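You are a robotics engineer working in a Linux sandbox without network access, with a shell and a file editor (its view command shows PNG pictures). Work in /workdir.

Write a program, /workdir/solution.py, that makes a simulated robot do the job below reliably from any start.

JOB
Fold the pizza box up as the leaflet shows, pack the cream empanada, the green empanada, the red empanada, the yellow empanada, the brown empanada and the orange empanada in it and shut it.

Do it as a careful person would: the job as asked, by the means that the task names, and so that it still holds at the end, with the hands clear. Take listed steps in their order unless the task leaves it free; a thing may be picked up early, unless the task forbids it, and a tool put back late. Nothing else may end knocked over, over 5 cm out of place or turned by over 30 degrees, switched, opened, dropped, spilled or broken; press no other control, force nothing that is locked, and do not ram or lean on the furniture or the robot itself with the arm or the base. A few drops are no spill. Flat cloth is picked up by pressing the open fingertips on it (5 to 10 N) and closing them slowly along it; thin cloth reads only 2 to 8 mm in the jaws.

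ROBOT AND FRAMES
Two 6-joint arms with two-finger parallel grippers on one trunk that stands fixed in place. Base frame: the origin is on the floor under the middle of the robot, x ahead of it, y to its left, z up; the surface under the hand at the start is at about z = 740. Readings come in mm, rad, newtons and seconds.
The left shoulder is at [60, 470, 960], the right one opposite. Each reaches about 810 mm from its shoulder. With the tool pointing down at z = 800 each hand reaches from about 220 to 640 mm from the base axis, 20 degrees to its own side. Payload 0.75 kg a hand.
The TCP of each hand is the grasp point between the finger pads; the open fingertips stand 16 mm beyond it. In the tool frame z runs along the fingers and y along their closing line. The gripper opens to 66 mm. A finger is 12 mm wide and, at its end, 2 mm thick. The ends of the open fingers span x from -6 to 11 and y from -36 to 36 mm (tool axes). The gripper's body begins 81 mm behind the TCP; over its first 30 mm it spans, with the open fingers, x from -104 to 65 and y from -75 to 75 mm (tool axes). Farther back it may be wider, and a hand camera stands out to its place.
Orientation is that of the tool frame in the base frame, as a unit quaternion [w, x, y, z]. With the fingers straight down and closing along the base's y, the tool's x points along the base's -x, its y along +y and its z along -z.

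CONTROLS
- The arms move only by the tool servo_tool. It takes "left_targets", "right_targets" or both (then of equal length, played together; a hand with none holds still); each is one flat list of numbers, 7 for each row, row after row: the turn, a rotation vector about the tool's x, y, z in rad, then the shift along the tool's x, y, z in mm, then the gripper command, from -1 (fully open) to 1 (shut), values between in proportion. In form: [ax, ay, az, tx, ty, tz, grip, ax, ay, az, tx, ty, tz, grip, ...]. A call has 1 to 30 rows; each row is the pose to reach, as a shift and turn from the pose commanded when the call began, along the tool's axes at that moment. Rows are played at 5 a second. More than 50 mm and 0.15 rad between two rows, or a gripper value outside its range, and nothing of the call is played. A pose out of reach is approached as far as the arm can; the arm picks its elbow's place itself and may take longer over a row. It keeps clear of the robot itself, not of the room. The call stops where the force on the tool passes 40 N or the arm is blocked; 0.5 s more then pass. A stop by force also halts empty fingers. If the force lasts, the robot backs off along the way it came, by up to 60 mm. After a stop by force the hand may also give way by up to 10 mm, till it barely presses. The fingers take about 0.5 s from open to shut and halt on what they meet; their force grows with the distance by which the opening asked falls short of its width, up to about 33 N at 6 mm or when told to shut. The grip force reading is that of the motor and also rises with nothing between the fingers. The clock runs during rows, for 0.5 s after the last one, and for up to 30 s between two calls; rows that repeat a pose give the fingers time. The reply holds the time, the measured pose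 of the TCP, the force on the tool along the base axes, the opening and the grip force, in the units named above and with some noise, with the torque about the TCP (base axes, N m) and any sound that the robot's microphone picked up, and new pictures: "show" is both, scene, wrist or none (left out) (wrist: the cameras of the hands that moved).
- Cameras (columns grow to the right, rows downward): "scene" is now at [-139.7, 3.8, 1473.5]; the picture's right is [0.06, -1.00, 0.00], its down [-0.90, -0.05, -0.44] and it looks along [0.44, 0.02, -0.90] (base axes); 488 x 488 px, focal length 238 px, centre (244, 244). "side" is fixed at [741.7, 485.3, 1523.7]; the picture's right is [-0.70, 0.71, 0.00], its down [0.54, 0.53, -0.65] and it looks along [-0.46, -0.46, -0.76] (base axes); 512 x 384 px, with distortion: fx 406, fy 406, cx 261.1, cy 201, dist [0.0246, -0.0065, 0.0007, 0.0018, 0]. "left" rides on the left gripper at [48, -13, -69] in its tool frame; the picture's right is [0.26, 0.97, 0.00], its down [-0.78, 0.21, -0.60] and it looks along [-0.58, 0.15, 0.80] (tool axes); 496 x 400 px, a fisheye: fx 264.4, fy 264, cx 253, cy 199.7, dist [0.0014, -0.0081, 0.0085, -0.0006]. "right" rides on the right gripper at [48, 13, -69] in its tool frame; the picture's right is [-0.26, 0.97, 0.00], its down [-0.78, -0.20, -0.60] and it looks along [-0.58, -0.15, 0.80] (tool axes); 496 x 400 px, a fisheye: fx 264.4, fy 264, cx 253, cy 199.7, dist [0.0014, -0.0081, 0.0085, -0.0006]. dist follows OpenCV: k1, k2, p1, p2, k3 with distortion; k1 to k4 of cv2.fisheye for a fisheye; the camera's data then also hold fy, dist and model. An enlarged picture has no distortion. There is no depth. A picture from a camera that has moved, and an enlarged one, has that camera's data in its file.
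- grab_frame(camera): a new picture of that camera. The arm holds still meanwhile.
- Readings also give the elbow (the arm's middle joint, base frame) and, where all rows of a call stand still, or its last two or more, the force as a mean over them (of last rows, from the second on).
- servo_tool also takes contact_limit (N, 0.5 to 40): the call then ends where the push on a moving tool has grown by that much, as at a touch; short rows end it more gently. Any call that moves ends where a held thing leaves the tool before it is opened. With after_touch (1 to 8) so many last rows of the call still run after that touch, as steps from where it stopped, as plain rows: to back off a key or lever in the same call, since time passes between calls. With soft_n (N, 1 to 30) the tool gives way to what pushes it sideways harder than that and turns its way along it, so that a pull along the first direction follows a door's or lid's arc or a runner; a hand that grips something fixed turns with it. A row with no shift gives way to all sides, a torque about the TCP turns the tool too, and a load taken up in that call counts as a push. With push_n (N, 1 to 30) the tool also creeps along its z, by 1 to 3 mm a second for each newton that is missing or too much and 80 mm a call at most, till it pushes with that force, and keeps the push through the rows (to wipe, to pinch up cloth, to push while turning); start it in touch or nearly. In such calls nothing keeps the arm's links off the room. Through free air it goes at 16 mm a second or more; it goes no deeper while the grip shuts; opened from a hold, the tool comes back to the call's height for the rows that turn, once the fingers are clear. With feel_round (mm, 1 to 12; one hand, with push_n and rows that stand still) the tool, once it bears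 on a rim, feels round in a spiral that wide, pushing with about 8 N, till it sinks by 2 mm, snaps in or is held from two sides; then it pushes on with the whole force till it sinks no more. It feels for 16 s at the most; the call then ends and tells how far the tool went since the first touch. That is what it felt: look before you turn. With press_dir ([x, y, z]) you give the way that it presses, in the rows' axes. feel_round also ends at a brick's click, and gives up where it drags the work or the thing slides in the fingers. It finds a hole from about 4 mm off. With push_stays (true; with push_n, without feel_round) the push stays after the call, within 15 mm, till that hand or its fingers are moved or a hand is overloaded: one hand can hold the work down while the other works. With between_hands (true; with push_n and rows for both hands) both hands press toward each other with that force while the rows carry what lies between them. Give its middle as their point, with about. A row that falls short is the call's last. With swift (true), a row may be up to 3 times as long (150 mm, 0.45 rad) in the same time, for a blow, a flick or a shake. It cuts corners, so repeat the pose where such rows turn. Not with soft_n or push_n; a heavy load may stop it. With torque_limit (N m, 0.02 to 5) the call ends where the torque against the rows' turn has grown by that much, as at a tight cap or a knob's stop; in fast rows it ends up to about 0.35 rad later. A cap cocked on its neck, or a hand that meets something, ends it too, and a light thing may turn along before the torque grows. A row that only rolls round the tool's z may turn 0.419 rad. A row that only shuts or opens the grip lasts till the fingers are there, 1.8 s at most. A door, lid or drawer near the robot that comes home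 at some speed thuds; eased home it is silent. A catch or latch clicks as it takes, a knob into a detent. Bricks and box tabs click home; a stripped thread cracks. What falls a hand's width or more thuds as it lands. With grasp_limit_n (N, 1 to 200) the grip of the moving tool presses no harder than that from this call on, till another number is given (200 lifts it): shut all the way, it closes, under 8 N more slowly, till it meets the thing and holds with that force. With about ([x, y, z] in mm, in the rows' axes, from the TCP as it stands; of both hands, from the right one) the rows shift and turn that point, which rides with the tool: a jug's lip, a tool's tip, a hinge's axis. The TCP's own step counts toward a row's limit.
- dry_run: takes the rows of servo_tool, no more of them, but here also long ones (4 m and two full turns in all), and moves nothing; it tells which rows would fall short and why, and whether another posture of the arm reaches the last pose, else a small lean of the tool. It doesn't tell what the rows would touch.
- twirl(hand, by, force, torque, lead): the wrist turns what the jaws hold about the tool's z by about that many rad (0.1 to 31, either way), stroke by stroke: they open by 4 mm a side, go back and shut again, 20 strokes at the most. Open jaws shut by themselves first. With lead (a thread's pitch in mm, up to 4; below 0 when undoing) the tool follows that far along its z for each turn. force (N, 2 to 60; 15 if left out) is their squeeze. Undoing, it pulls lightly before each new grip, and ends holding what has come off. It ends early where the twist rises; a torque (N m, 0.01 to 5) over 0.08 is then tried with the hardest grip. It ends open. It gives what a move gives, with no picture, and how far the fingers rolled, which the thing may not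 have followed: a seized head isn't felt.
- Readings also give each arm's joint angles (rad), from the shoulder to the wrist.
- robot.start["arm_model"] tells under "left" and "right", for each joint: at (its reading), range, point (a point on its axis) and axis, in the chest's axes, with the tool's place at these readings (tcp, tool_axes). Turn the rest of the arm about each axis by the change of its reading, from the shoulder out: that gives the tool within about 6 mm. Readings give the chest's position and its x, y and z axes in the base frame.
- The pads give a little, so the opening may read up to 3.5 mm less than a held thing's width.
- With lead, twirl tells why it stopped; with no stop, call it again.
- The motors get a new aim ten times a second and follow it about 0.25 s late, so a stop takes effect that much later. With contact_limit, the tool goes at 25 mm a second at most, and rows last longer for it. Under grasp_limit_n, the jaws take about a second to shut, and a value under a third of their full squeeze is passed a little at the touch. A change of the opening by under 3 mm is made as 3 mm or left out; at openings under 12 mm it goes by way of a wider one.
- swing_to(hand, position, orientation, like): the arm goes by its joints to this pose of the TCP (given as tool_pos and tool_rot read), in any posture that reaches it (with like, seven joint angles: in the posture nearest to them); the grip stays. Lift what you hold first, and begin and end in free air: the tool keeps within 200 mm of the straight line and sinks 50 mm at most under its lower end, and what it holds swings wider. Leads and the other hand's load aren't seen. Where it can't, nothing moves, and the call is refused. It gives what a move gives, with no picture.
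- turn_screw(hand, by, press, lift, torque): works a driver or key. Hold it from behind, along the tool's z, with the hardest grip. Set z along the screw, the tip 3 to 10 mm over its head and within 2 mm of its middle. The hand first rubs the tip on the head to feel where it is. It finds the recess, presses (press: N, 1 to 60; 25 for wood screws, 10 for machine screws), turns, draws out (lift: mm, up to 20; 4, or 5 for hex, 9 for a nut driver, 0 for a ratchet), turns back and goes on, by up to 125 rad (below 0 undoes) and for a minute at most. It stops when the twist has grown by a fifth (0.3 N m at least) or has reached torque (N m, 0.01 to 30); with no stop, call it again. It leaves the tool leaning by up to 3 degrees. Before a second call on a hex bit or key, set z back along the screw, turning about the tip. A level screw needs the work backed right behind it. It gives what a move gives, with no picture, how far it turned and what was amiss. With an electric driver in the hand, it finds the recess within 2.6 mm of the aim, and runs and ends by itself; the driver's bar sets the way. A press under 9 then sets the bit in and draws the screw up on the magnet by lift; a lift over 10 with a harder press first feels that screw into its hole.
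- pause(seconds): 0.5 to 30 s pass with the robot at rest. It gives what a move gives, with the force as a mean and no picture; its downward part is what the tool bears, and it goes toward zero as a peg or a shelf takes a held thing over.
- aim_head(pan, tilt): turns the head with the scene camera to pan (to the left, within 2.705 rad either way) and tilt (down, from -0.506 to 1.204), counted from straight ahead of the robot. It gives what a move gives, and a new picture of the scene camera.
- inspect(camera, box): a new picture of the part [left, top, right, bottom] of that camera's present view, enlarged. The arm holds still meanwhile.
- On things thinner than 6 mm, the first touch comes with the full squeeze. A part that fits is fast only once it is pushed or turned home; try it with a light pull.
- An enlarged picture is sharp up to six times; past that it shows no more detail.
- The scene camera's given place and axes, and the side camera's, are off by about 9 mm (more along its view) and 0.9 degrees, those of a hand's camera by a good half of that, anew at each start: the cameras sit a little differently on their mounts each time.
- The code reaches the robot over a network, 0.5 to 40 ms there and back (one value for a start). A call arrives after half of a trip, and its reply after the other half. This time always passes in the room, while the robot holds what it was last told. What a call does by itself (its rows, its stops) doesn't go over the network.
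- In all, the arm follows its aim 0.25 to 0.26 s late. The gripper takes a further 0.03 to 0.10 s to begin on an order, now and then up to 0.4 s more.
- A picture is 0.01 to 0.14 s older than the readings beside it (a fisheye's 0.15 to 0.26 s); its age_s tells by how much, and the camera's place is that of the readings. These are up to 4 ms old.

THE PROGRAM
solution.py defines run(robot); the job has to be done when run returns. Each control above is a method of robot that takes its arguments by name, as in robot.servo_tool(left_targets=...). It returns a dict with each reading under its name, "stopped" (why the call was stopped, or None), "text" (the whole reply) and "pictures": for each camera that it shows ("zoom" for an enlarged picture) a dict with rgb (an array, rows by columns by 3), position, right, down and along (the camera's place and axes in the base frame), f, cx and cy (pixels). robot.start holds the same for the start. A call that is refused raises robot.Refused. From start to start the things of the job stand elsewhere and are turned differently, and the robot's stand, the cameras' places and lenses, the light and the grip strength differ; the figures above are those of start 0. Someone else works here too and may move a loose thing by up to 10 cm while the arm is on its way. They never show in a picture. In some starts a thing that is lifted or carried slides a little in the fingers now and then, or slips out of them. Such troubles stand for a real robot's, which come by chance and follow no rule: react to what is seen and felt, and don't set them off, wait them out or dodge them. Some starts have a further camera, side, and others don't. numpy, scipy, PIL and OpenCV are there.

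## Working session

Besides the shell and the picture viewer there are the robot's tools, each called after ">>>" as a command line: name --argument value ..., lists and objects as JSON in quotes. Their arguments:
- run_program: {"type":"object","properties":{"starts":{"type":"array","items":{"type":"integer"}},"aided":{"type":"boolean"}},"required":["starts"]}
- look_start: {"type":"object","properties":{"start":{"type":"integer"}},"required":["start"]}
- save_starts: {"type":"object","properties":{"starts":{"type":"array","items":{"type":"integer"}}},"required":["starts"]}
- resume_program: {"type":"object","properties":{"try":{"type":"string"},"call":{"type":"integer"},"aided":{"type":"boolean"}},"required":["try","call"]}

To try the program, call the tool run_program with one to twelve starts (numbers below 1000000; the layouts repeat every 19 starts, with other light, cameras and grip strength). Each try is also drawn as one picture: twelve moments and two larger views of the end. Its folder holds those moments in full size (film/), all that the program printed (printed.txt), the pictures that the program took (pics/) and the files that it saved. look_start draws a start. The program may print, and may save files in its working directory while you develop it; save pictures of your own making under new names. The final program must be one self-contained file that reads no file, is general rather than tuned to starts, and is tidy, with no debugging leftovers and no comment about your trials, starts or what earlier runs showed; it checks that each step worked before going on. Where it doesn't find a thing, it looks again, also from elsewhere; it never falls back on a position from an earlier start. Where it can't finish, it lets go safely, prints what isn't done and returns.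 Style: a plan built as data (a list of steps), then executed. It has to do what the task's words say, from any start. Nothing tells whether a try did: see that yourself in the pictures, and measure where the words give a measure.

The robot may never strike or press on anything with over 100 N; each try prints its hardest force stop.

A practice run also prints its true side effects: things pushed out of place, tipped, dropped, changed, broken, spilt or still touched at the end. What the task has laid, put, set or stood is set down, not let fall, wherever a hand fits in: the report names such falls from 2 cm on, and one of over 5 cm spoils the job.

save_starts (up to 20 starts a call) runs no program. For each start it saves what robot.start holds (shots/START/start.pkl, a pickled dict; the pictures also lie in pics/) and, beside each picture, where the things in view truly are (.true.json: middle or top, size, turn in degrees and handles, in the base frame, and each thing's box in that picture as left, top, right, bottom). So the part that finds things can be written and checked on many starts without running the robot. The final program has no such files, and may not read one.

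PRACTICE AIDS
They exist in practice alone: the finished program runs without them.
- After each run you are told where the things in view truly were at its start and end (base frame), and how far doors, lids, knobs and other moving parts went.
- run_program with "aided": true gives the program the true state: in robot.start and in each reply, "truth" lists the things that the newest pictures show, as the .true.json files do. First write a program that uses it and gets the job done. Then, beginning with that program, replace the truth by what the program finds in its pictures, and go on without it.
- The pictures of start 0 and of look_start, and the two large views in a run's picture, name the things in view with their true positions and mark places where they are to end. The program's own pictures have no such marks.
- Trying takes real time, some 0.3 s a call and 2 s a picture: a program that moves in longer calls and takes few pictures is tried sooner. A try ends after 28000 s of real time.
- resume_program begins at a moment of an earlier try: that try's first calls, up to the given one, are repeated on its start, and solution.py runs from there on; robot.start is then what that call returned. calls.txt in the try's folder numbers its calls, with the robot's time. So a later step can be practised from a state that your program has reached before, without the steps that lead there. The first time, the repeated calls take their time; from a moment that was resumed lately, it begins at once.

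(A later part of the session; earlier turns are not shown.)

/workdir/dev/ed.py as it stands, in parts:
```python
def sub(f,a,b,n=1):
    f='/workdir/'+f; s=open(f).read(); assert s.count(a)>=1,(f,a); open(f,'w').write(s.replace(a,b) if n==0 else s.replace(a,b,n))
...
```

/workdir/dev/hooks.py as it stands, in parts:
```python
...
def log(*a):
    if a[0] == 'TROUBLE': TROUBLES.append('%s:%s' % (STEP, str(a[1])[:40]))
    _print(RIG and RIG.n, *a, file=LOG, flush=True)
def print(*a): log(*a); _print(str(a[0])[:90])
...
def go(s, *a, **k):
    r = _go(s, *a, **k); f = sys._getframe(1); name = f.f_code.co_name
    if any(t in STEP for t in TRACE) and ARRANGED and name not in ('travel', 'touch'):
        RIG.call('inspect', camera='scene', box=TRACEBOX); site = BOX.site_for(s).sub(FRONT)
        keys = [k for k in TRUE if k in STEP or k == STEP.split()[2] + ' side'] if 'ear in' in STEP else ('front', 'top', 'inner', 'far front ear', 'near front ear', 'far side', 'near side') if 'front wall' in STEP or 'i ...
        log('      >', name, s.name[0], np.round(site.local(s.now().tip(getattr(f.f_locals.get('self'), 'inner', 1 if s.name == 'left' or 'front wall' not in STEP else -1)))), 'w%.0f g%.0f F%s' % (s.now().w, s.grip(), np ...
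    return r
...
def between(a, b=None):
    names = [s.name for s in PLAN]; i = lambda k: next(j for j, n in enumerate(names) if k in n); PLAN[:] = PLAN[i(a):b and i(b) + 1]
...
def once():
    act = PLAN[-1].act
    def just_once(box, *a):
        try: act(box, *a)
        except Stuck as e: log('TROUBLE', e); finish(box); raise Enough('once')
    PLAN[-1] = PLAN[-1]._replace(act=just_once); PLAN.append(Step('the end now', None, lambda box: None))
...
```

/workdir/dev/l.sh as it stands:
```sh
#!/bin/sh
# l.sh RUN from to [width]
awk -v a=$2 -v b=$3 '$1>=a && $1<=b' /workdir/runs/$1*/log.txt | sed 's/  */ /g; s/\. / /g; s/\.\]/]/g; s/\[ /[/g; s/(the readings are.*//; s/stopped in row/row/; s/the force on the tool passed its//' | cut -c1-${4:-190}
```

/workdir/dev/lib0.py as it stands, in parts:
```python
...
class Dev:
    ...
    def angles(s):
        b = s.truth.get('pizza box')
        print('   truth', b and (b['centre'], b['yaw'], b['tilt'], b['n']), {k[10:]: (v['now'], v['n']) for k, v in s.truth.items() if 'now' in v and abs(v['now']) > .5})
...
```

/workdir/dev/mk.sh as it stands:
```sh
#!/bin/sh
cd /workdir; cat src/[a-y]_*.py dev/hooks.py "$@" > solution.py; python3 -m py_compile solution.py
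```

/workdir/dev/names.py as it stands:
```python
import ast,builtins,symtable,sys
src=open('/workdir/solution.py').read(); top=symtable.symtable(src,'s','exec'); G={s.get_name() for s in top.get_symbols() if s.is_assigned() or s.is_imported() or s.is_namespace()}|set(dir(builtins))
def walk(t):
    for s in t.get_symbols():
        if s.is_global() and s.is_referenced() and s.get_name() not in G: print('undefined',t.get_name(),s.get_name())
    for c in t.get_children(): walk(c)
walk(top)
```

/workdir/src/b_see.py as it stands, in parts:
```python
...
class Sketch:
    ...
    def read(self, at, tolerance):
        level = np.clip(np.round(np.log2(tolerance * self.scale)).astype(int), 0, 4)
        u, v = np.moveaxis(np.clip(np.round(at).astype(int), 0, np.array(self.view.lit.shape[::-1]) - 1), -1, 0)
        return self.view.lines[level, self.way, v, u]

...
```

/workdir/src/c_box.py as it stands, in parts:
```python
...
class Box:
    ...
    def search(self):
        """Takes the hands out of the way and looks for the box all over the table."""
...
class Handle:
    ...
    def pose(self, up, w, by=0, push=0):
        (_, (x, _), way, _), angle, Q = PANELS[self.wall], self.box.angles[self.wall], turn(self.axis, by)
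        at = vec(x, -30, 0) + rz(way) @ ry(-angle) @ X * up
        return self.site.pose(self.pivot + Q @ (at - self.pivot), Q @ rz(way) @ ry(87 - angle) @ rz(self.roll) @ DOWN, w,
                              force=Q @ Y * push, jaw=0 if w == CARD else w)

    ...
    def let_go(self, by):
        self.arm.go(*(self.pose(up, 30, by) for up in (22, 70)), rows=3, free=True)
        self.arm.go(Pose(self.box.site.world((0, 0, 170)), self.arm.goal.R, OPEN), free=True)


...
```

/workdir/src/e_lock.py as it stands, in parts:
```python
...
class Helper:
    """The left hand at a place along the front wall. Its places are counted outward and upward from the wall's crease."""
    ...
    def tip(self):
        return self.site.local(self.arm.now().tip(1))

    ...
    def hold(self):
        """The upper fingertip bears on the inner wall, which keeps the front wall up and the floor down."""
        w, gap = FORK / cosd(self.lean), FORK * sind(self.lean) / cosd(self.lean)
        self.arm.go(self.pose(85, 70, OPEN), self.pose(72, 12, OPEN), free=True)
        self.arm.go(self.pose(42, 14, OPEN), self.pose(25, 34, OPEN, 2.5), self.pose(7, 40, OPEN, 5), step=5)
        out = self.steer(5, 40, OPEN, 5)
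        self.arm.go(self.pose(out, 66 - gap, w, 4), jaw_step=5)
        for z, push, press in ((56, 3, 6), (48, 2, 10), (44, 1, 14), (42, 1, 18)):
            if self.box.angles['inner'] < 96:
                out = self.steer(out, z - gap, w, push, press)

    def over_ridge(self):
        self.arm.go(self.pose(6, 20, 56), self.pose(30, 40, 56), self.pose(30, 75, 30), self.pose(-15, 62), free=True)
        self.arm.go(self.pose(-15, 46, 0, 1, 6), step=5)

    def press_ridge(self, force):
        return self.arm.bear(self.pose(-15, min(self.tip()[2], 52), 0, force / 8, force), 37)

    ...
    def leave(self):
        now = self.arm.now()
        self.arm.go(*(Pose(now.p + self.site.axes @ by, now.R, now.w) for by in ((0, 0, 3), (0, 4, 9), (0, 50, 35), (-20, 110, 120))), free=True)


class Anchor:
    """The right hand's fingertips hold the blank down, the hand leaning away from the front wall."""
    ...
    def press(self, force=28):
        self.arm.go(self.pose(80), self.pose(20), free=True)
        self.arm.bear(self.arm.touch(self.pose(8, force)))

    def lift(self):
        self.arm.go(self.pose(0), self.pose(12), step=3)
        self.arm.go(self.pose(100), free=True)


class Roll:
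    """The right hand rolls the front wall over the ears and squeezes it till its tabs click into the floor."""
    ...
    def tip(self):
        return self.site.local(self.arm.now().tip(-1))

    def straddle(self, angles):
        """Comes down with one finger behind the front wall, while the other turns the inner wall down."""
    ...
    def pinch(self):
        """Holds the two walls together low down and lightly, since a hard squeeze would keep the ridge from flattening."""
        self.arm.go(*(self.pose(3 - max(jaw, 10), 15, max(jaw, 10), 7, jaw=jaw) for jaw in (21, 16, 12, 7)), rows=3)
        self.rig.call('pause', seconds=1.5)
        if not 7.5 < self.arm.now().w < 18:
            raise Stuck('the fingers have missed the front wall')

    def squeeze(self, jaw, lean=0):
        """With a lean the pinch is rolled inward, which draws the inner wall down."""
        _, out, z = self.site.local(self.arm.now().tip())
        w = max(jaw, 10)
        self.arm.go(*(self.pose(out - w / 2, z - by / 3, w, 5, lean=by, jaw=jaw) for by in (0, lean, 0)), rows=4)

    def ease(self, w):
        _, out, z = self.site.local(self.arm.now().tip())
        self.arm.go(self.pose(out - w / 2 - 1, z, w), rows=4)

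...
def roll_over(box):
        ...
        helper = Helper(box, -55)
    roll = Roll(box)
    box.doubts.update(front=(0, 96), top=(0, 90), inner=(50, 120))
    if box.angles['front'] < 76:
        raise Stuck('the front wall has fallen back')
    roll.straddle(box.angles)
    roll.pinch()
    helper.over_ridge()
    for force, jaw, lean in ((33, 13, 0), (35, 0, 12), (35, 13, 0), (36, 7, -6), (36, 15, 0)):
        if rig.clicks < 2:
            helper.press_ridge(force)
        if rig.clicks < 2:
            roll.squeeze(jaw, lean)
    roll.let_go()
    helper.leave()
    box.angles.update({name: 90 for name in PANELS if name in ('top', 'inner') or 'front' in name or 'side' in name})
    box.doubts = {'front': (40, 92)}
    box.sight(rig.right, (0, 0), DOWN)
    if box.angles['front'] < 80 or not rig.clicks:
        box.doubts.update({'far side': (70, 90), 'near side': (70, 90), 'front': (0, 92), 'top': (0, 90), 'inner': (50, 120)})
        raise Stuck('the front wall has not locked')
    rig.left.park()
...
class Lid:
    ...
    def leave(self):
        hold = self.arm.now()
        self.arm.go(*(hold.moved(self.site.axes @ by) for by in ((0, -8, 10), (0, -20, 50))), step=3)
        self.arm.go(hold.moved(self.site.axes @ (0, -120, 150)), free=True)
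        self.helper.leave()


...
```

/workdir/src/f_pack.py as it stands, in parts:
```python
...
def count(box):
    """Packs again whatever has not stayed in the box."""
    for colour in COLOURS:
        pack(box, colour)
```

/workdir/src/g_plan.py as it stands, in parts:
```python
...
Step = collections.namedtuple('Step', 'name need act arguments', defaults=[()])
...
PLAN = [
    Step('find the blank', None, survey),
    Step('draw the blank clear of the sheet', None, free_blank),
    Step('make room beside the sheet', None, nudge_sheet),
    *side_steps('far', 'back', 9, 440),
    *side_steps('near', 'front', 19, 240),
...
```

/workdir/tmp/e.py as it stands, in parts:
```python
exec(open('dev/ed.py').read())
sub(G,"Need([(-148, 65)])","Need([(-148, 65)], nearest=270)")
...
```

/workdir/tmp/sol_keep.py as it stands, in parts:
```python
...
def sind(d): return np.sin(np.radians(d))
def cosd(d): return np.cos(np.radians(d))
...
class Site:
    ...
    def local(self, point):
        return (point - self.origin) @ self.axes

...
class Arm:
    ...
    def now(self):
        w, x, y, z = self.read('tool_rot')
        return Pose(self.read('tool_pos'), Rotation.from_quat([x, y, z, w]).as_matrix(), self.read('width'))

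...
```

>>> resume_program --try "155_start110" --call 524 --aided true

```text
start 110: the program ran to its end; ended at 905 s after 113 calls; force stops 2, the hardest at 40 N; side effects: none; picture: runs/156_start110/film.png
truly, at the start (base frame, mm): pizza box middle [461.0, -187.0, 741.0], turned 173.0 degrees; empanada middle [414.0, 131.0, 754.0], turned -107.0 degrees; pizza box inside top [461.0, -189.0, 743.0], turned 173.0 degrees; empanada middle [449.0, 224.0, 754.0], turned -117.0 degrees; empanada middle [487.0, 104.0, 754.0], turned -114.0 degrees; empanada middle [522.0, 196.0, 754.0], turned -104.0 degrees; empanada middle [560.0, 76.0, 754.0], turned -106.0 degrees; empanada middle [595.0, 169.0, 754.0], turned -115.0 degrees; pizza box right side middle [337.0, -173.0, 741.0], turned to 0.0 degrees (shut 90.0, open 0.0); pizza box right front ear middle [352.0, -41.0, 741.0], turned to -0.0 degrees (shut 90.0, open 0.0); pizza box front wall middle [476.0, -57.0, 741.0], turned to -0.0 degrees (shut 90.0, open 0.0); pizza box right back ear middle [322.0, -302.0, 741.0], turned to 0.0 degrees (shut 90.0, open 0.0); pizza box wall top middle [479.0, -30.0, 741.0], turned to 0.0 degrees (shut 90.0, open 0.0); baking sheet middle [503.0, 151.0, 744.0], turned -111.0 degrees; pizza box inner wall middle [482.0, -3.0, 741.0], turned to 0.0 degrees (shut 90.0, open 0.0); pizza box back wall middle [447.0, -317.0, 741.0], turned to -0.0 degrees (shut 90.0, open 0.0)
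truly, at the end (base frame, mm): pizza box middle [383.0, -227.0, 742.0], turned -172.0 degrees; empanada middle [414.0, 131.0, 754.0], turned -107.0 degrees; pizza box inside top [384.0, -229.0, 743.0], turned -172.0 degrees; empanada middle [449.0, 224.0, 754.0], turned -117.0 degrees; empanada middle [487.0, 104.0, 754.0], turned -114.0 degrees; empanada middle [522.0, 197.0, 754.0], turned -104.0 degrees; empanada middle [560.0, 77.0, 754.0], turned -106.0 degrees; empanada middle [595.0, 169.0, 754.0], turned -115.0 degrees; pizza box right lid wing middle [303.0, -500.0, 742.0], turned to 0.1 degrees (shut 90.0, open 0.0); pizza box lid flap middle [434.0, -601.0, 742.0], turned to 0.0 degrees (shut 90.0, open 0.0); pizza box lid middle [418.0, -481.0, 741.0], turned to 0.0 degrees (shut 90.0, open 0.0); pizza box right back ear middle [323.0, -347.0, 766.0], turned to 73.5 degrees (shut 90.0, open 0.0); pizza box left lid wing middle [533.0, -468.0, 742.0], turned to 0.1 degrees (shut 90.0, open 0.0); pizza box back wall middle [401.0, -356.0, 742.0], turned to -0.0 degrees (shut 90.0, open 0.0); baking sheet middle [503.0, 151.0, 744.0], turned -111.0 degrees; right succulent trough middle [585.0, 635.0, 798.0], turned -90.0 degrees
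truly, parts that move: pizza box right side turns from 90 (shut) to 0 (open) degrees: 0 at the start, -0.1 to 148.4 on the way, 88.8 at the end; pizza box right front ear turns from 90 (shut) to 0 (open) degrees: -0 at the start, -35.7 to 147.8 on the way, 89.6 at the end; pizza box front wall turns from 90 (shut) to 0 (open) degrees: -0 at the start, -0.3 to 90.6 on the way, 89.4 at the end; pizza box right back ear turns from 90 (shut) to 0 (open) degrees: 0 at the start, -34.8 to 145.7 on the way, 73.5 at the end; pizza box wall top turns from 90 (shut) to 0 (open) degrees: 0 at the start, -0.2 to 82.6 on the way, 82.6 at the end; pizza box inner wall turns from 90 (shut) to 0 (open) degrees: 0 at the start, 0 to 137.8 on the way, 96.5 at the end; pizza box back wall turns from 90 (shut) to 0 (open) degrees: -0 at the start, -5.8 to 6 on the way, -0 at the end; pizza box left side turns from 90 (shut) to 0 (open) degrees: 0 at the start, 0 to 144.8 on the way, 88.8 at the end
0 troubles
```

```bash
cd /workdir; sh dev/l.sh 156_start110 30 115 200; cat src/b_see.py | sed -n 1,50p
```

```text
# ---------------------------------------------------------------- the blank: origin on its floor, y toward the front wall

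# name: parent, a point of the crease, the way out from the crease, outline
PANELS = {
    'floor': (None, None, None, [(-101.4, -106.6), (101.4, -106.6), (101.4, 106.6), (-101.4, 106.6)]),
    'front': ('floor', (0, 106.6), 90, [(102, 106.6), (102, 154.7), (-102, 154.7), (-102, 106.6)]),
    'top': ('front', (0, 154.7), 90, [(99, 154.7), (99, 161.4), (-99, 161.4), (-99, 154.7)]),
    'inner': ('top', (0, 161.4), 90, [(99, 161.4), (96.5, 207.3), (-96.5, 207.3), (-99, 161.4)]),
    'back': ('floor', (0, -106.6), -90, [(102, -106.6), (102, -155), (-102, -155), (-102, -106.6)]),
    'lid': ('back', (0, -155), -90, [(97, -155), (97, -358), (-97, -358), (-97, -155)]),
    'flap': ('lid', (0, -358), -90, [(92.5, -358), (81, -398), (-81, -398), (-92.5, -358)]),
}
for _side, _e in (('far', 1), ('near', -1)):
    for _name, _parent, _point, _way, _outline in (
            ('side', 'floor', (101.4, 0), 90 - 90 * _e, [(101.4, 103.1), (149, 103.1), (149, -103.1), (101.4, -103.1)]),
            ('front ear', _side + ' side', (0, 103.1), 90, [(105, 103.1), (105, 163), (138, 163), (148, 142), (148, 103.1)]),
            ('back ear', _side + ' side', (0, -103.1), -90, [(105, -103.1), (105, -158), (138, -158), (148, -139), (148, -103.1)]),
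            ('wing', 'lid', (97, 0), 90 - 90 * _e, [(97, -161), (114, -171), (137, -204), (137, -337), (97, -351)])):
        PANELS[f'{_side} {_name}'] = (_parent, (_point[0] * _e, _point[1]), _way, [(x * _e, y) for x, y in _outline])


def panel_frames(angles):
    """The turn and shift that take each panel from the flat blank to its folded place."""
    frames = {'floor': (np.eye(3), np.zeros(3))}
    for name, (parent, point, way, _) in PANELS.items():
        if parent:
            (R, t), Q, p = frames[parent], turn(rz(way) @ -Y, angles.get(name, 0)), vec(*point, -CARD / 2)
            frames[name] = (R @ Q, R @ (p - Q @ p) + t)
    return frames


def lineage(name):
    return [name] + lineage(PANELS[name][0]) if name else []


def blank_pieces():
    """The creases, cut edges and slots in short pieces: the panel of each, the one across it, its middle and its run."""
    lines = [('floor', 'floor', (37.5 * e, 100), (74.5 * e, 100)) for e in (1, -1)]
    for name, (parent, _, _, outline) in PANELS.items():
        if parent:
            lines.append((parent, name, outline[-1], outline[0]))
            for a, b in zip(outline, outline[1:]):
                middle = (vec(*a) + b) / 2
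                if not any(p == name and abs((middle - q) @ rz(way)[:2, 0]) < .1 for p, q, way, _ in PANELS.values()):
                    lines.append((name, name, a, b))
    pieces = []
    for owner, other, a, b in lines:
        a, b = vec(*a, -CARD / 2), vec(*b, -CARD / 2)
        n = int(round(norm(b - a) / 12))
```

```bash
cd /workdir && cat runs/156_start110/log.txt | sed 's/  */ /g; s/\. / /g; s/\.\]/]/g; s/\[ /[/g' | cut -c1-170 | tail -62
```

```text
528 look right 0.60 [2.5 0.6 2.2] [1.9 0.9 -2.3]
530 > press r [-54 -107 20] w5 g0 F[0 0 2] [383 -246 8 t0] front=31 inner=80 ffe=70' nfe=76 fs=76 ns=80 
535 > bear r [-47 -106 -0] w4 g0 F[1 2 7] [384 -244 8 t0] front=31 inner=80 ffe=70' nfe=76 fs=76 ns=80 
537 > bear r [-47 -106 -1] w3 g0 F[1 2 14] [384 -244 8 t0] front=31 inner=80 ffe=70' nfe=76 fs=76 ns=80 
539 > bear r [-47 -106 -1] w3 g0 F[1 3 17] [384 -244 8 t0] front=31 inner=80 ffe=70' nfe=76 fs=76 ns=80 
541 > bear r [-47 -107 -1] w2 g0 F[1 5 18] [384 -245 8 t0] front=31 inner=80 ffe=70' nfe=76 fs=76 ns=80 
543 > bear r [-47 -107 -1] w2 g0 F[1 2 20] [384 -245 8 t0] front=31 inner=80 ffe=70' nfe=76 fs=76 ns=80 
546 track 0.62 [379 -242] 8 err [-4.8 2.7] -0.3
548 look left 0.53 [1 -5 -0.3] [0.2 -0.9 0.2]
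550 > hold l [-50 70 18] w66 g0 F[-2 4 2] q0.3 [384 -245 8 t0] front=31 inner=80 ffe=70 nfe=76 fs=76' ns=80 
552 > hold l [-56 6 40] w66 g0 F[-3 10 0] [384 -245 8 t0] front=83 inner=80 ffe=88 nfe=88 fs=76' ns=79 
554 > steer l [-56 3 40] w66 g0 F[-3 9 1] [384 -245 8 t0] front=87 inner=78 ffe=93 nfe=89 fs=76' ns=79 
555 track 0.69 [379 -243] 7 err [-5 2.3] -0.7
555 measure front 86/87 inner 75/78
557 > hold l [-57 1 42] w36 g1 F[3 -4 -1] [384 -245 8 t0] front=90 inner=77 ffe=94 nfe=90 fs=76' ns=79 
559 > steer l [-58 3 32] w37 g2 F[-3 6 7] [384 -245 8 t0] front=88 inner=82 ffe=89 nfe=89 fs=76' ns=79 
560 track 0.70 [379 -243] 7 err [-5.1 2.1] -0.8
560 measure front 86/88 inner 75/82
562 > steer l [-58 3 25] w37 g4 F[-3 4 12] [384 -245 8 t0] front=88 top=3 inner=95 ffe=91 nfe=91 fs=76' ns=79 
563 track 0.71 [379 -243] 7 err [-5.2 2.3] -0.7
563 measure front 88/88 inner 88/95
565 > steer l [-58 4 16] w38 g6 F[0 -3 10] q0.3 [384 -245 8 t0] front=90 top=4 inner=112 ffe=90 nfe=90 fs=76' ns=82 
566 track 0.74 [379 -243] 7 err [-5.2 2.4] -0.8
566 measure front 89/90 inner 107/113
568 > lift r [-50 -108 10] w5 g0 F[3 2 -3] [384 -245 8 t0] front=90 top=8 inner=117 ffe=90 nfe=90 fs=76' ns=83 
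570 > lift r [-48 -108 98] w5 g0 F[-0 0 -3] [384 -245 8 t0] front=90 top=8 inner=118 ffe=90 nfe=90 fs=84 ns=84 
572 track 0.72 [379 -243] 7 err [-4.9 1.8] -0.5
574 look right 0.67 [0.9 -0.4 0.5] [1.8 -0.1 -2.2]
574 measure front 88/90 inner 118/121
576 > straddle r [63 -30 44] w50 g0 F[0 0 2] [384 -245 8 t0] front=90 top=8 inner=123 ffe=90 nfe=90 fs=85 ns=85 
578 > straddle r [60 -32 29] w50 g0 F[-0 -0 2] [384 -245 8 t0] front=90 top=8 inner=123 ffe=90 nfe=90 fs=85 ns=85 
580 > straddle r [61 -23 24] w32 g8 F[-1 -0 10] [385 -239 9 t0] front=90 top=14 inner=124 ffe=90 nfe=90 fs=85 ns=85 
582 > pinch r [62 -6 17] w16 g20 F[-5 -2 8] [384 -237 8 t1] front=90 top=41 inner=125 ffe=90 nfe=90 fs=87 ns=87 
585 > over_ridge l [-56 -15 63] w0 g15 F[-3 5 2] [384 -237 8 t0] front=91 top=55 inner=122 ffe=90 nfe=90 fs=88 ns=88 
587 > over_ridge l [-56 -16 45] w0 g16 F[-1 2 6] [384 -237 8 t0] front=90 top=56 inner=121 ffe=90 nfe=90 fs=88 ns=88 
589 > bear l [-57 -16 44] w0 g15 F[1 2 24] [384 -237 8 t0] front=90 top=59 inner=120 ffe=90 nfe=90 fs=88 ns=88 
591 > bear l [-57 -16 44] w0 g15 F[-0 3 30] [384 -237 8 t0] front=90 top=60 inner=119 ffe=90 nfe=90 fs=88 ns=88 
593 > bear l [-57 -16 44] w0 g16 F[2 2 30] [384 -237 8 t0] front=90 top=61 inner=118 ffe=90 nfe=90 fs=88 ns=88 
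595 > bear l [-57 -16 44] w0 g15 F[1 2 31] [384 -237 8 t0] front=90 top=62 inner=118 ffe=90 nfe=90 fs=88 ns=88 
597 > squeeze r [62 -5 11] w15 g6 F[-3 -3 1] [384 -237 8 t0] front=89 top=74 inner=97 ffe=90 nfe=90 fs=88 ns=88 
599 > bear l [-57 -15 43] w0 g16 F[1 2 26] [384 -237 8 t0] front=89 top=74 inner=97 ffe=90 nfe=90 fs=88 ns=88 
601 > bear l [-57 -15 43] w0 g15 F[-2 7 32] [384 -237 8 t0] front=89 top=74 inner=97 ffe=90 nfe=90 fs=88 ns=88 
603 > bear l [-57 -16 43] w0 g15 F[-0 5 32] [384 -237 8 t0] front=89 top=74 inner=97 ffe=90 nfe=90 fs=88 ns=88 
604 ! stopped in row 2 (left hand): the force on the tool passed its limit at 40 N (the readings are from after the stop); the commanded pose is now the mea
605 > bear l [-58 -18 47] w0 g0 F[1 -0 0] [384 -237 8 t0] front=90 top=66 inner=109 ffe=90 nfe=90 fs=88 ns=88 STOP
607 > squeeze r [64 1 9] w8 g20 F[-4 -4 2] [385 -237 8 t0] front=90 top=61 inner=119 ffe=90 nfe=90 fs=88 ns=88 
609 > bear l [-58 -13 44] w0 g0 F[4 -8 21] [384 -236 7 t1] front=90 top=62 inner=118 ffe=90 nfe=90 fs=88 ns=88 
611 > bear l [-58 -13 44] w0 g0 F[2 -3 35] [384 -236 7 t2] front=90 top=63 inner=117 ffe=90 nfe=90 fs=88 ns=88 
613 > squeeze r [64 -1 8] w14 g5 F[-4 -3 4] [385 -234 8 t1] front=89 top=72 inner=102 ffe=90 nfe=90 fs=88 ns=88 
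615 > bear l [-58 -13 43] w0 g0 F[-1 1 29] [385 -234 8 t0] front=89 top=72 inner=102 ffe=90 nfe=90 fs=88 ns=88 
617 > bear l [-58 -13 43] w0 g0 F[-3 6 37] [385 -234 8 t0] front=89 top=72 inner=102 ffe=90 nfe=90 fs=88 ns=88 
618 ! heard: click, click
619 > squeeze r [64 4 6] w9 g8 F[6 4 1] [385 -234 8 t1] front=90 top=81 inner=100 ffe=90 nfe=90 fs=89 ns=89 
621 > ease r [67 3 9] w16 g0 F[-4 -4 1] [385 -234 8 t0] front=90 top=81 inner=99 ffe=90 nfe=90 fs=89 ns=89 
623 > ease r [68 -3 12] w34 g0 F[0 -1 0] [385 -234 8 t0] front=90 top=82 inner=98 ffe=90 nfe=90 fs=89 ns=89 
625 > let_go r [65 -70 130] w66 g0 F[5 4 -1] [385 -233 8 t0] front=90 top=83 inner=98 ffe=90 nfe=90 fs=89 ns=89 
627 > leave l [-76 99 156] w0 g0 F[2 -4 -2] [383 -227 8 t0] front=89 top=83 inner=96 ffe=90 nfe=90 fs=89 ns=89 
630 track 0.69 [378 -225] 8 err [-4.9 1.9] -0.5
632 look right 0.67 [4.3 0.7 -0.5] [1.7 0.8 -2.5]
632 measure front 88/89
634 STEP the end now sim 902 real 1254 [383 -227 8 t0] fs=89 ns=89 front=89 top=83 inner=96 ffe=90 nfe=90 fbe=68 nbe=74
637 END sim 905 real 1257 [383 -227 8 t0] fs=89 ns=89 front=89 top=83 inner=96 ffe=90' nfe=90 fbe=68' nbe=74
```

```bash
cd /workdir && cat > dev/clk.py <<'E'
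import glob,sys,re
for pat in sys.argv[1:]:
  for run in sorted(glob.glob(f'runs/{pat}*')):
    try: L=open(run+'/log.txt').read().split('\n')
    except: continue
    C={int(l.split()[0]):(float(l.split()[1]),l.split()[3]) for l in open(run+'/calls.txt') if l[0].isdigit() and len(l.split())>3}
    i=[j for j,l in enumerate(L) if 'STEP roll' in l]
    if not i: continue
    seg=[]
    for l in L[i[0]+1:]:
        if 'STEP' in l: break
        seg.append(l)
    m=[l for l in seg if 'measure' in l and 'inner' in l]
    if not m: continue
    n0=int(m[-1].split()[0]); p=next((n for n in range(n0+1,n0+30) if C.get(n,(0,''))[1]=='pause'),None)
    if p is None: print(run[5:],'no pinch'); continue
    s=''
    for n in range(p+3,p+45):
        if n not in C or C[n][1]!='servo_tool': break
        d=C[n][0]-C[n-1][0]; s+='S' if d>2.3 else '.'
        for l in seg:
            if l.startswith('%d '%n): s+='<%d>'%l.count('click') if 'click' in l else '!' if 'force' in l else '?' if 'held' in l else ''
    print(run[5:], re.search(r'inner=\d+',L[i[0]])[0], s)
E
python3 dev/clk.py 13 14 152 155
```

```text
138_start38 inner=60 .
138_start39 inner=76 .
138_start40 inner=65 .
138_start41 inner=81 .
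138_start44 inner=79 .
138_start48 inner=79 .
138_start51 inner=75 .
144_start73 inner=70 .....S...S...S<2>...S
145_start62 inner=80 ...S<2>...S
145_start84 inner=75 ...S..S<2>...S
147_start66 inner=50 ....S.
147_start68 inner=81 ...S..S...S<2>.S.S
147_start69 inner=51 ...S...S...S<2>...S
147_start70 inner=74 ...S..S.<2>..S
147_start71 inner=78 ...S...S<2>...S
147_start72 inner=76 ....S..S<2>...S
147_start74 inner=80 ...S<2>...S
147_start75 inner=56 ....S...S<2>...S
147_start76 inner=77 ...S<2>...S
147_start80 inner=78 ...S..S<2>...S
147_start83 inner=74 ....S...S<2>...S
147_start92 inner=73 ...S..S<2>...S
152_start101 inner=76 ..S..S<2>...S
152_start103 inner=71 ...S...S<2>...S
152_start104 inner=74 ....S<2>...S
152_start105 inner=80 ....S....S....S<2>...S
152_start108 inner=74 ....S...S<2>...S
152_start109 inner=69 ...S..S<2>...S
152_start112 inner=77 ...S...S<2>...S
152_start95 inner=74 ..S...S<2>...S
152_start96 inner=80 ...S..S<2>...S
152_start97 inner=72 ...S..S...S<2>...S
152_start98 inner=79 ...S...S<2>...S
152_start99 inner=74 ...S...!S...S..S<2>...S
155_start100 inner=78 ....S<2>...S
155_start102 inner=81 ...S..S...S<2>...S
155_start106 inner=76 ....S..S<2>...S
155_start107 inner=81 ....S..S.<2>....S
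155_start110 inner=80 ....S...S..S...S..S...S
155_start111 inner=70 ....S..S<2>...S
155_start113 inner=81 ....S..S<2>...S
155_start117 inner=78 ..S...S<2>...S
155_start122 inner=79 ...S..S...S<2>...S
155_start127 inner=73 ...S..!....S<2>...S
155_start128 inner=81 ....S...!S...S..S..S...S
155_start131 inner=79 ...S<2>...S
```

```bash
cd /workdir && cat > dev/x1.py <<'E'
RESUME=('155_start110',524); TRACE=()
def setup(robot):
    between('roll the front','roll the front'); PLAN[-1]=PLAN[-1]._replace(act=roll_over); once()
def roll_over(box):
    global TRACE
    rig = box.rig
    rig.clicks, anchor = 0, Anchor(box, (-50, 0))
    anchor.press(22)
    helper = Helper(box, -55)
    box.angles.update({'front': 86, 'top': 4, 'far front ear': 90, 'near front ear': 90})
    box.doubts = {'front': (20, 104), 'inner': (55, 135)}
    helper.hold()
    anchor.lift()
    roll = Roll(box)
    roll.straddle(box.angles)
    roll.pinch()
    helper.over_ridge()
    TRACE=('roll',)
    helper.press_ridge(26)
    _, out, z = roll.tip()
    def sq(jaw, lean):
        w = 10 + 36 * np.tan(np.radians(lean))
        roll.arm.go(roll.pose(out, z - lean / 6, w, 5, lean=lean, jaw=0 if jaw is None else w + jaw), rows=4)
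    for jaw, lean in ((1, 6), (-2, 6), (None, 6), (None, 12), (None, 18), (None, 24), (-1, 24), (-1, 6), (None, 6), (None, 24), (0, 0)):
        if rig.clicks < 2 or not lean:
            log('   try', jaw, lean); sq(jaw, lean)
    roll.let_go()
    helper.leave()
E
sh dev/mk.sh dev/x1.py; cat > dev/tl.sh <<'E'
#!/bin/sh
cat $(ls -d /workdir/runs/* | sort -V | tail -1)/log.txt | sed "s/  */ /g; s/\. / /g; s/\.\]/]/g; s/\[ /[/g; s/ [fn][fb]e=[0-9]*'\?//g; s/ [fn]s=[0-9]*'\?//g" | cut -c1-${2:-150} | tail -${1:-30}
E
```

```text
(no output)
```

>>> resume_program --try "155_start110" --call 524 --aided true

```text
start 110: the program ran to its end; ended at 892 s after 82 calls; force stops 0; side effects: none; picture: runs/157_start110/film.png
truly, at the start (base frame, mm): pizza box middle [461.0, -187.0, 741.0], turned 173.0 degrees; empanada middle [414.0, 131.0, 754.0], turned -107.0 degrees; pizza box inside top [461.0, -189.0, 743.0], turned 173.0 degrees; empanada middle [449.0, 224.0, 754.0], turned -117.0 degrees; empanada middle [487.0, 104.0, 754.0], turned -114.0 degrees; empanada middle [522.0, 196.0, 754.0], turned -104.0 degrees; empanada middle [560.0, 76.0, 754.0], turned -106.0 degrees; empanada middle [595.0, 169.0, 754.0], turned -115.0 degrees; pizza box right side middle [337.0, -173.0, 741.0], turned to 0.0 degrees (shut 90.0, open 0.0); pizza box right front ear middle [352.0, -41.0, 741.0], turned to -0.0 degrees (shut 90.0, open 0.0); pizza box front wall middle [476.0, -57.0, 741.0], turned to -0.0 degrees (shut 90.0, open 0.0); pizza box right back ear middle [322.0, -302.0, 741.0], turned to 0.0 degrees (shut 90.0, open 0.0); pizza box wall top middle [479.0, -30.0, 741.0], turned to 0.0 degrees (shut 90.0, open 0.0); baking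 sheet middle [503.0, 151.0, 744.0], turned -111.0 degrees; pizza box inner wall middle [482.0, -3.0, 741.0], turned to 0.0 degrees (shut 90.0, open 0.0); pizza box back wall middle [447.0, -317.0, 741.0], turned to -0.0 degrees (shut 90.0, open 0.0)
truly, at the end (base frame, mm): pizza box middle [381.0, -237.0, 742.0], turned -173.0 degrees; empanada middle [414.0, 131.0, 754.0], turned -107.0 degrees; pizza box inside top [381.0, -239.0, 743.0], turned -173.0 degrees; empanada middle [449.0, 224.0, 754.0], turned -117.0 degrees; empanada middle [487.0, 104.0, 754.0], turned -114.0 degrees; empanada middle [522.0, 197.0, 754.0], turned -104.0 degrees; empanada middle [560.0, 77.0, 754.0], turned -106.0 degrees; empanada middle [595.0, 169.0, 754.0], turned -115.0 degrees; pizza box right lid wing middle [298.0, -509.0, 742.0], turned to 0.1 degrees (shut 90.0, open 0.0); pizza box lid flap middle [428.0, -612.0, 742.0], turned to 0.0 degrees (shut 90.0, open 0.0); pizza box lid middle [413.0, -492.0, 741.0], turned to 0.0 degrees (shut 90.0, open 0.0); pizza box right back ear middle [319.0, -357.0, 766.0], turned to 73.5 degrees (shut 90.0, open 0.0); pizza box left lid wing middle [528.0, -480.0, 742.0], turned to 0.1 degrees (shut 90.0, open 0.0); pizza box back wall middle [397.0, -367.0, 742.0], turned to -0.0 degrees (shut 90.0, open 0.0); baking sheet middle [503.0, 151.0, 744.0], turned -111.0 degrees; right succulent trough middle [585.0, 635.0, 798.0], turned -90.0 degrees
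truly, parts that move: pizza box right side turns from 90 (shut) to 0 (open) degrees: 0 at the start, 0 to 88.9 on the way, 88.9 at the end; pizza box right front ear turns from 90 (shut) to 0 (open) degrees: -0 at the start, -0 to 90 on the way, 89.6 at the end; pizza box front wall turns from 90 (shut) to 0 (open) degrees: -0 at the start, -0 to 90.6 on the way, 89.5 at the end; pizza box right back ear turns from 90 (shut) to 0 (open) degrees: 0 at the start, 0 to 73.5 on the way, 73.5 at the end; pizza box wall top turns from 90 (shut) to 0 (open) degrees: 0 at the start, 0 to 82.1 on the way, 80.6 at the end; pizza box inner wall turns from 90 (shut) to 0 (open) degrees: 0 at the start, 0 to 128.3 on the way, 98.4 at the end; pizza box back wall turns from 90 (shut) to 0 (open) degrees: -0 at the start, -0 to -0 on the way, -0 at the end; pizza box left front ear turns from 90 (shut) to 0 (open) degrees: 69.9 at the start, 69.8 to 92.6 on the way, 89.6 at the end
0 troubles
```

```bash
cd /workdir; sh dev/tl.sh 34
```

```text
554 track 0.74 [380 -244] 7 err [-5.4 2.3] -1.0
554 measure front 90/90 inner 119/118
558 track 0.71 [380 -244] 7 err [-5.1 1.7] -0.6
560 look right 0.68 [1.3 -0.7 -0.3] [1.7 0 -2.3]
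560 measure front 88/90 inner 123/124
569 > bear l [-56 -15 45] w0 g16 F[1 1 20] [382 -238 7 t0] front=90 top=59 inner=120 
571 > bear l [-56 -15 45] w0 g16 F[1 1 23] [382 -238 7 t0] front=90 top=60 inner=119 
573 > bear l [-56 -15 45] w0 g16 F[-1 2 25] [382 -238 7 t0] front=90 top=61 inner=119 
573 try 1 6
575 > sq r [62 -2 6] w14 g0 F[2 3 -2] [382 -239 7 t0] front=90 top=70 inner=109 
575 try -2 6
577 > sq r [62 -2 5] w12 g0 F[5 3 -1] [382 -238 7 t0] front=90 top=70 inner=109 
577 try None 6
579 > sq r [62 1 6] w9 g22 F[3 4 -1] [382 -238 7 t0] front=90 top=70 inner=110 
579 try None 12
581 > sq r [63 0 5] w12 g22 F[6 6 0] [382 -238 7 t0] front=90 top=73 inner=107 
581 try None 18
583 > sq r [64 0 5] w16 g22 F[4 3 1] [381 -238 7 t0] front=90 top=75 inner=105 
583 try None 24
585 > sq r [64 -0 5] w21 g22 F[5 4 -0] [381 -238 7 t0] front=90 top=77 inner=103 
585 try -1 24
586 ! heard: click, click
587 > sq r [63 -1 6] w25 g0 F[-0 0 -1] [381 -238 7 t0] front=90 top=82 inner=98 
587 try 0 0
588 ! stopped in row 5 (right hand): the held thing left the tool; the commanded pose is now the measured one
590 > go l [-57 -15 43] w0 g16 F[1 1 23] [381 -238 7 t0] front=90 top=82 inner=98 
592 > go r [61 1 6] w10 g1 F[2 4 -2] [381 -238 7 t0] front=90 top=82 inner=98 
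593 > sq r [61 1 6] w10 g1 F[2 4 -2] [381 -238 7 t0] front=90 top=82 inner=98 
595 > ease r [65 -4 6] w15 g0 F[-1 -0 1] [381 -238 7 t0] front=90 top=82 inner=98 
597 > ease r [64 -15 4] w34 g0 F[2 2 -1] [381 -238 7 t0] front=90 top=82 inner=98 
599 > let_go r [65 -74 128] w66 g0 F[6 4 -0] [381 -238 7 t0] front=90 top=82 inner=98 
601 > leave l [-77 96 161] w0 g16 F[2 -4 -2] [381 -237 7 t0] front=90 top=81 inner=98 
601 STEP the end now sim 886 real 184 [381 -237 7 t0] front=90 top=81 inner=98
606 END sim 892 real 190 [381 -237 7 t0] front=90 top=81 inner=98
```

```bash
cd /workdir && cp -r src old/src11 && python3 - <<'E'
exec(open('dev/ed.py').read())
between(E,'''    def squeeze(self, jaw, lean=0):''','''    def ease(self, w):''','''    def draw_down(self):
        """Squeezes at the foot of the inner wall and rolls the pinch inward, which draws that wall down."""
        _, out, z = self.tip()
        for lean, hard in ((6, False), (6, True), (24, True), (24, False), (6, False)):
            w = 10 + 36 * sind(lean) / cosd(lean)
            if self.rig.clicks < 2 or not hard and lean < 10:
                self.arm.go(self.pose(out, max(z, 12) - lean / 6, w, 5, lean=lean, jaw=0 if hard else w), rows=4)

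''')
sub(E,'''    for force, jaw, lean in ((33, 13, 0), (35, 0, 12), (35, 13, 0), (36, 7, -6), (36, 15, 0)):
        if rig.clicks < 2:
            helper.press_ridge(force)
        if rig.clicks < 2:
            roll.squeeze(jaw, lean)
''','''    for force in (31, 33, 35, 35):
        if rig.clicks < 2:
            helper.press_ridge(force) or helper.press_ridge(28)
            roll.draw_down()
''')
sub(E,'''        for z, push, press in ((56, 3, 6), (48, 2, 10), (44, 1, 14), (42, 1, 18)):
            if self.box.angles['inner'] < 96:''','''        borne_on = max(96, self.box.angles['inner'] + 14)
        for z, push, press in ((56, 3, 6), (48, 2, 10), (44, 1, 14), (42, 1, 18)):
            if self.box.angles['inner'] < borne_on:''')
sub(E,"""box.angles.update({'front': 86, 'top': 4, 'far""","""box.angles.update({'front': 86, 'top': np.clip(box.angles['top'], 4, 40), 'far""")
E
grep -n "def ease(self, w)" -B12 -A3 src/e_lock.py; cat dev/ed.py
cat > dev/x1.py <<'E'
RESUME=('155_start110',524); TRACE=()
def setup(robot):
    between('roll the front','roll the front'); PLAN.append(Step('the end now', None, lambda box: None))
_dd=Roll.draw_down; N=[0]
def draw_down(self):
    global TRACE
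    N[0]+=1
    if N[0]==1:
        _, out, z = self.site.local(self.arm.now().tip()); self.arm.go(self.pose(out-6.5,z,13,5),rows=8)
    if N[0]==4: TRACE=('roll',)
    if N[0]>4: _dd(self)
Roll.draw_down=draw_down
E
sh dev/mk.sh dev/x1.py;python3 dev/names.py
```

```text
141-        self.rig.call('pause', seconds=1.5)
142-        if not 7.5 < self.arm.now().w < 18:
143-            raise Stuck('the fingers have missed the front wall')
144-
145-    def draw_down(self):
146-        """Squeezes at the foot of the inner wall and rolls the pinch inward, which draws that wall down."""
147-        _, out, z = self.tip()
148-        for lean, hard in ((6, False), (6, True), (24, True), (24, False), (6, False)):
149-            w = 10 + 36 * sind(lean) / cosd(lean)
150-            if self.rig.clicks < 2 or not hard and lean < 10:
151-                self.arm.go(self.pose(out, max(z, 12) - lean / 6, w, 5, lean=lean, jaw=0 if hard else w), rows=4)
152-
153:    def ease(self, w):
154-        _, out, z = self.site.local(self.arm.now().tip())
155-        self.arm.go(self.pose(out - w / 2 - 1, z, w), rows=4)
156-
def sub(f,a,b,n=1):
    f='/workdir/'+f; s=open(f).read(); assert s.count(a)>=1,(f,a); open(f,'w').write(s.replace(a,b) if n==0 else s.replace(a,b,n))
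def between(f,a,b,new):
    f='/workdir/'+f; s=open(f).read(); i=s.index(a); j=s.index(b,i) if b else len(s); open(f,'w').write(s[:i]+new+s[j:])
A,B,C,D,E,F,G,H='src/a_arm.py','src/b_see.py','src/c_box.py','src/d_fold.py','src/e_lock.py','src/f_pack.py','src/g_plan.py','dev/hooks.py'
undefined pick_up SLOT
```

```bash
cd /workdir && python3 - <<'E'
exec(open('dev/ed.py').read())
sub(E,"        _, out, z = self.tip()\n        for lean, hard","        out = self.tip()[1]\n        for lean, hard")
sub(E,"max(z, 12) - lean / 6","13 - lean / 6")
E
sh dev/mk.sh dev/x1.py;python3 dev/names.py
```

```text
undefined pick_up SLOT
```

>>> resume_program --try "155_start110" --call 524 --aided true

```text
start 110: the program ran to its end; ended at 1003 s after 175 calls; force stops 0; side effects: none; picture: runs/158_start110/film.png
truly, at the start (base frame, mm): pizza box middle [461.0, -187.0, 741.0], turned 173.0 degrees; empanada middle [414.0, 131.0, 754.0], turned -107.0 degrees; pizza box inside top [461.0, -189.0, 743.0], turned 173.0 degrees; empanada middle [449.0, 224.0, 754.0], turned -117.0 degrees; empanada middle [487.0, 104.0, 754.0], turned -114.0 degrees; empanada middle [522.0, 196.0, 754.0], turned -104.0 degrees; empanada middle [560.0, 76.0, 754.0], turned -106.0 degrees; empanada middle [595.0, 169.0, 754.0], turned -115.0 degrees; pizza box right side middle [337.0, -173.0, 741.0], turned to 0.0 degrees (shut 90.0, open 0.0); pizza box right front ear middle [352.0, -41.0, 741.0], turned to -0.0 degrees (shut 90.0, open 0.0); pizza box front wall middle [476.0, -57.0, 741.0], turned to -0.0 degrees (shut 90.0, open 0.0); pizza box right back ear middle [322.0, -302.0, 741.0], turned to 0.0 degrees (shut 90.0, open 0.0); pizza box wall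 top middle [479.0, -30.0, 741.0], turned to 0.0 degrees (shut 90.0, open 0.0); baking sheet middle [503.0, 151.0, 744.0], turned -111.0 degrees; pizza box inner wall middle [482.0, -3.0, 741.0], turned to 0.0 degrees (shut 90.0, open 0.0); pizza box back wall middle [447.0, -317.0, 741.0], turned to -0.0 degrees (shut 90.0, open 0.0)
truly, at the end (base frame, mm): pizza box middle [386.0, -237.0, 742.0], turned -174.0 degrees; empanada middle [414.0, 131.0, 754.0], turned -107.0 degrees; pizza box inside top [387.0, -239.0, 743.0], turned -174.0 degrees; empanada middle [449.0, 224.0, 754.0], turned -117.0 degrees; empanada middle [487.0, 104.0, 754.0], turned -114.0 degrees; empanada middle [522.0, 197.0, 754.0], turned -104.0 degrees; empanada middle [560.0, 77.0, 754.0], turned -106.0 degrees; empanada middle [595.0, 169.0, 754.0], turned -115.0 degrees; pizza box right lid wing middle [298.0, -507.0, 742.0], turned to 0.1 degrees (shut 90.0, open 0.0); pizza box lid flap middle [426.0, -612.0, 742.0], turned to 0.0 degrees (shut 90.0, open 0.0); pizza box lid middle [413.0, -492.0, 741.0], turned to 0.2 degrees (shut 90.0, open 0.0); pizza box right back ear middle [322.0, -355.0, 766.0], turned to 73.5 degrees (shut 90.0, open 0.0); pizza box left lid wing middle [529.0, -483.0, 742.0], turned to 0.1 degrees (shut 90.0, open 0.0); pizza box back wall middle [400.0, -367.0, 742.0], turned to -0.2 degrees (shut 90.0, open 0.0); baking sheet middle [503.0, 151.0, 744.0], turned -111.0 degrees; right succulent trough middle [585.0, 635.0, 798.0], turned -90.0 degrees
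truly, parts that move: pizza box right side turns from 90 (shut) to 0 (open) degrees: 0 at the start, 0 to 88.9 on the way, 88.9 at the end; pizza box right front ear turns from 90 (shut) to 0 (open) degrees: -0 at the start, -0 to 92.5 on the way, 89.6 at the end; pizza box front wall turns from 90 (shut) to 0 (open) degrees: -0 at the start, -0 to 90.6 on the way, 89.4 at the end; pizza box right back ear turns from 90 (shut) to 0 (open) degrees: 0 at the start, 0 to 73.5 on the way, 73.5 at the end; pizza box wall top turns from 90 (shut) to 0 (open) degrees: 0 at the start, 0 to 83.5 on the way, 83 at the end; pizza box inner wall turns from 90 (shut) to 0 (open) degrees: 0 at the start, 0 to 126.3 on the way, 96.1 at the end; pizza box back wall turns from 90 (shut) to 0 (open) degrees: -0 at the start, -0.2 to -0 on the way, -0.2 at the end; pizza box left front ear turns from 90 (shut) to 0 (open) degrees: 69.9 at the start, 69.8 to 93.1 on the way, 89.6 at the end
1 troubles
```

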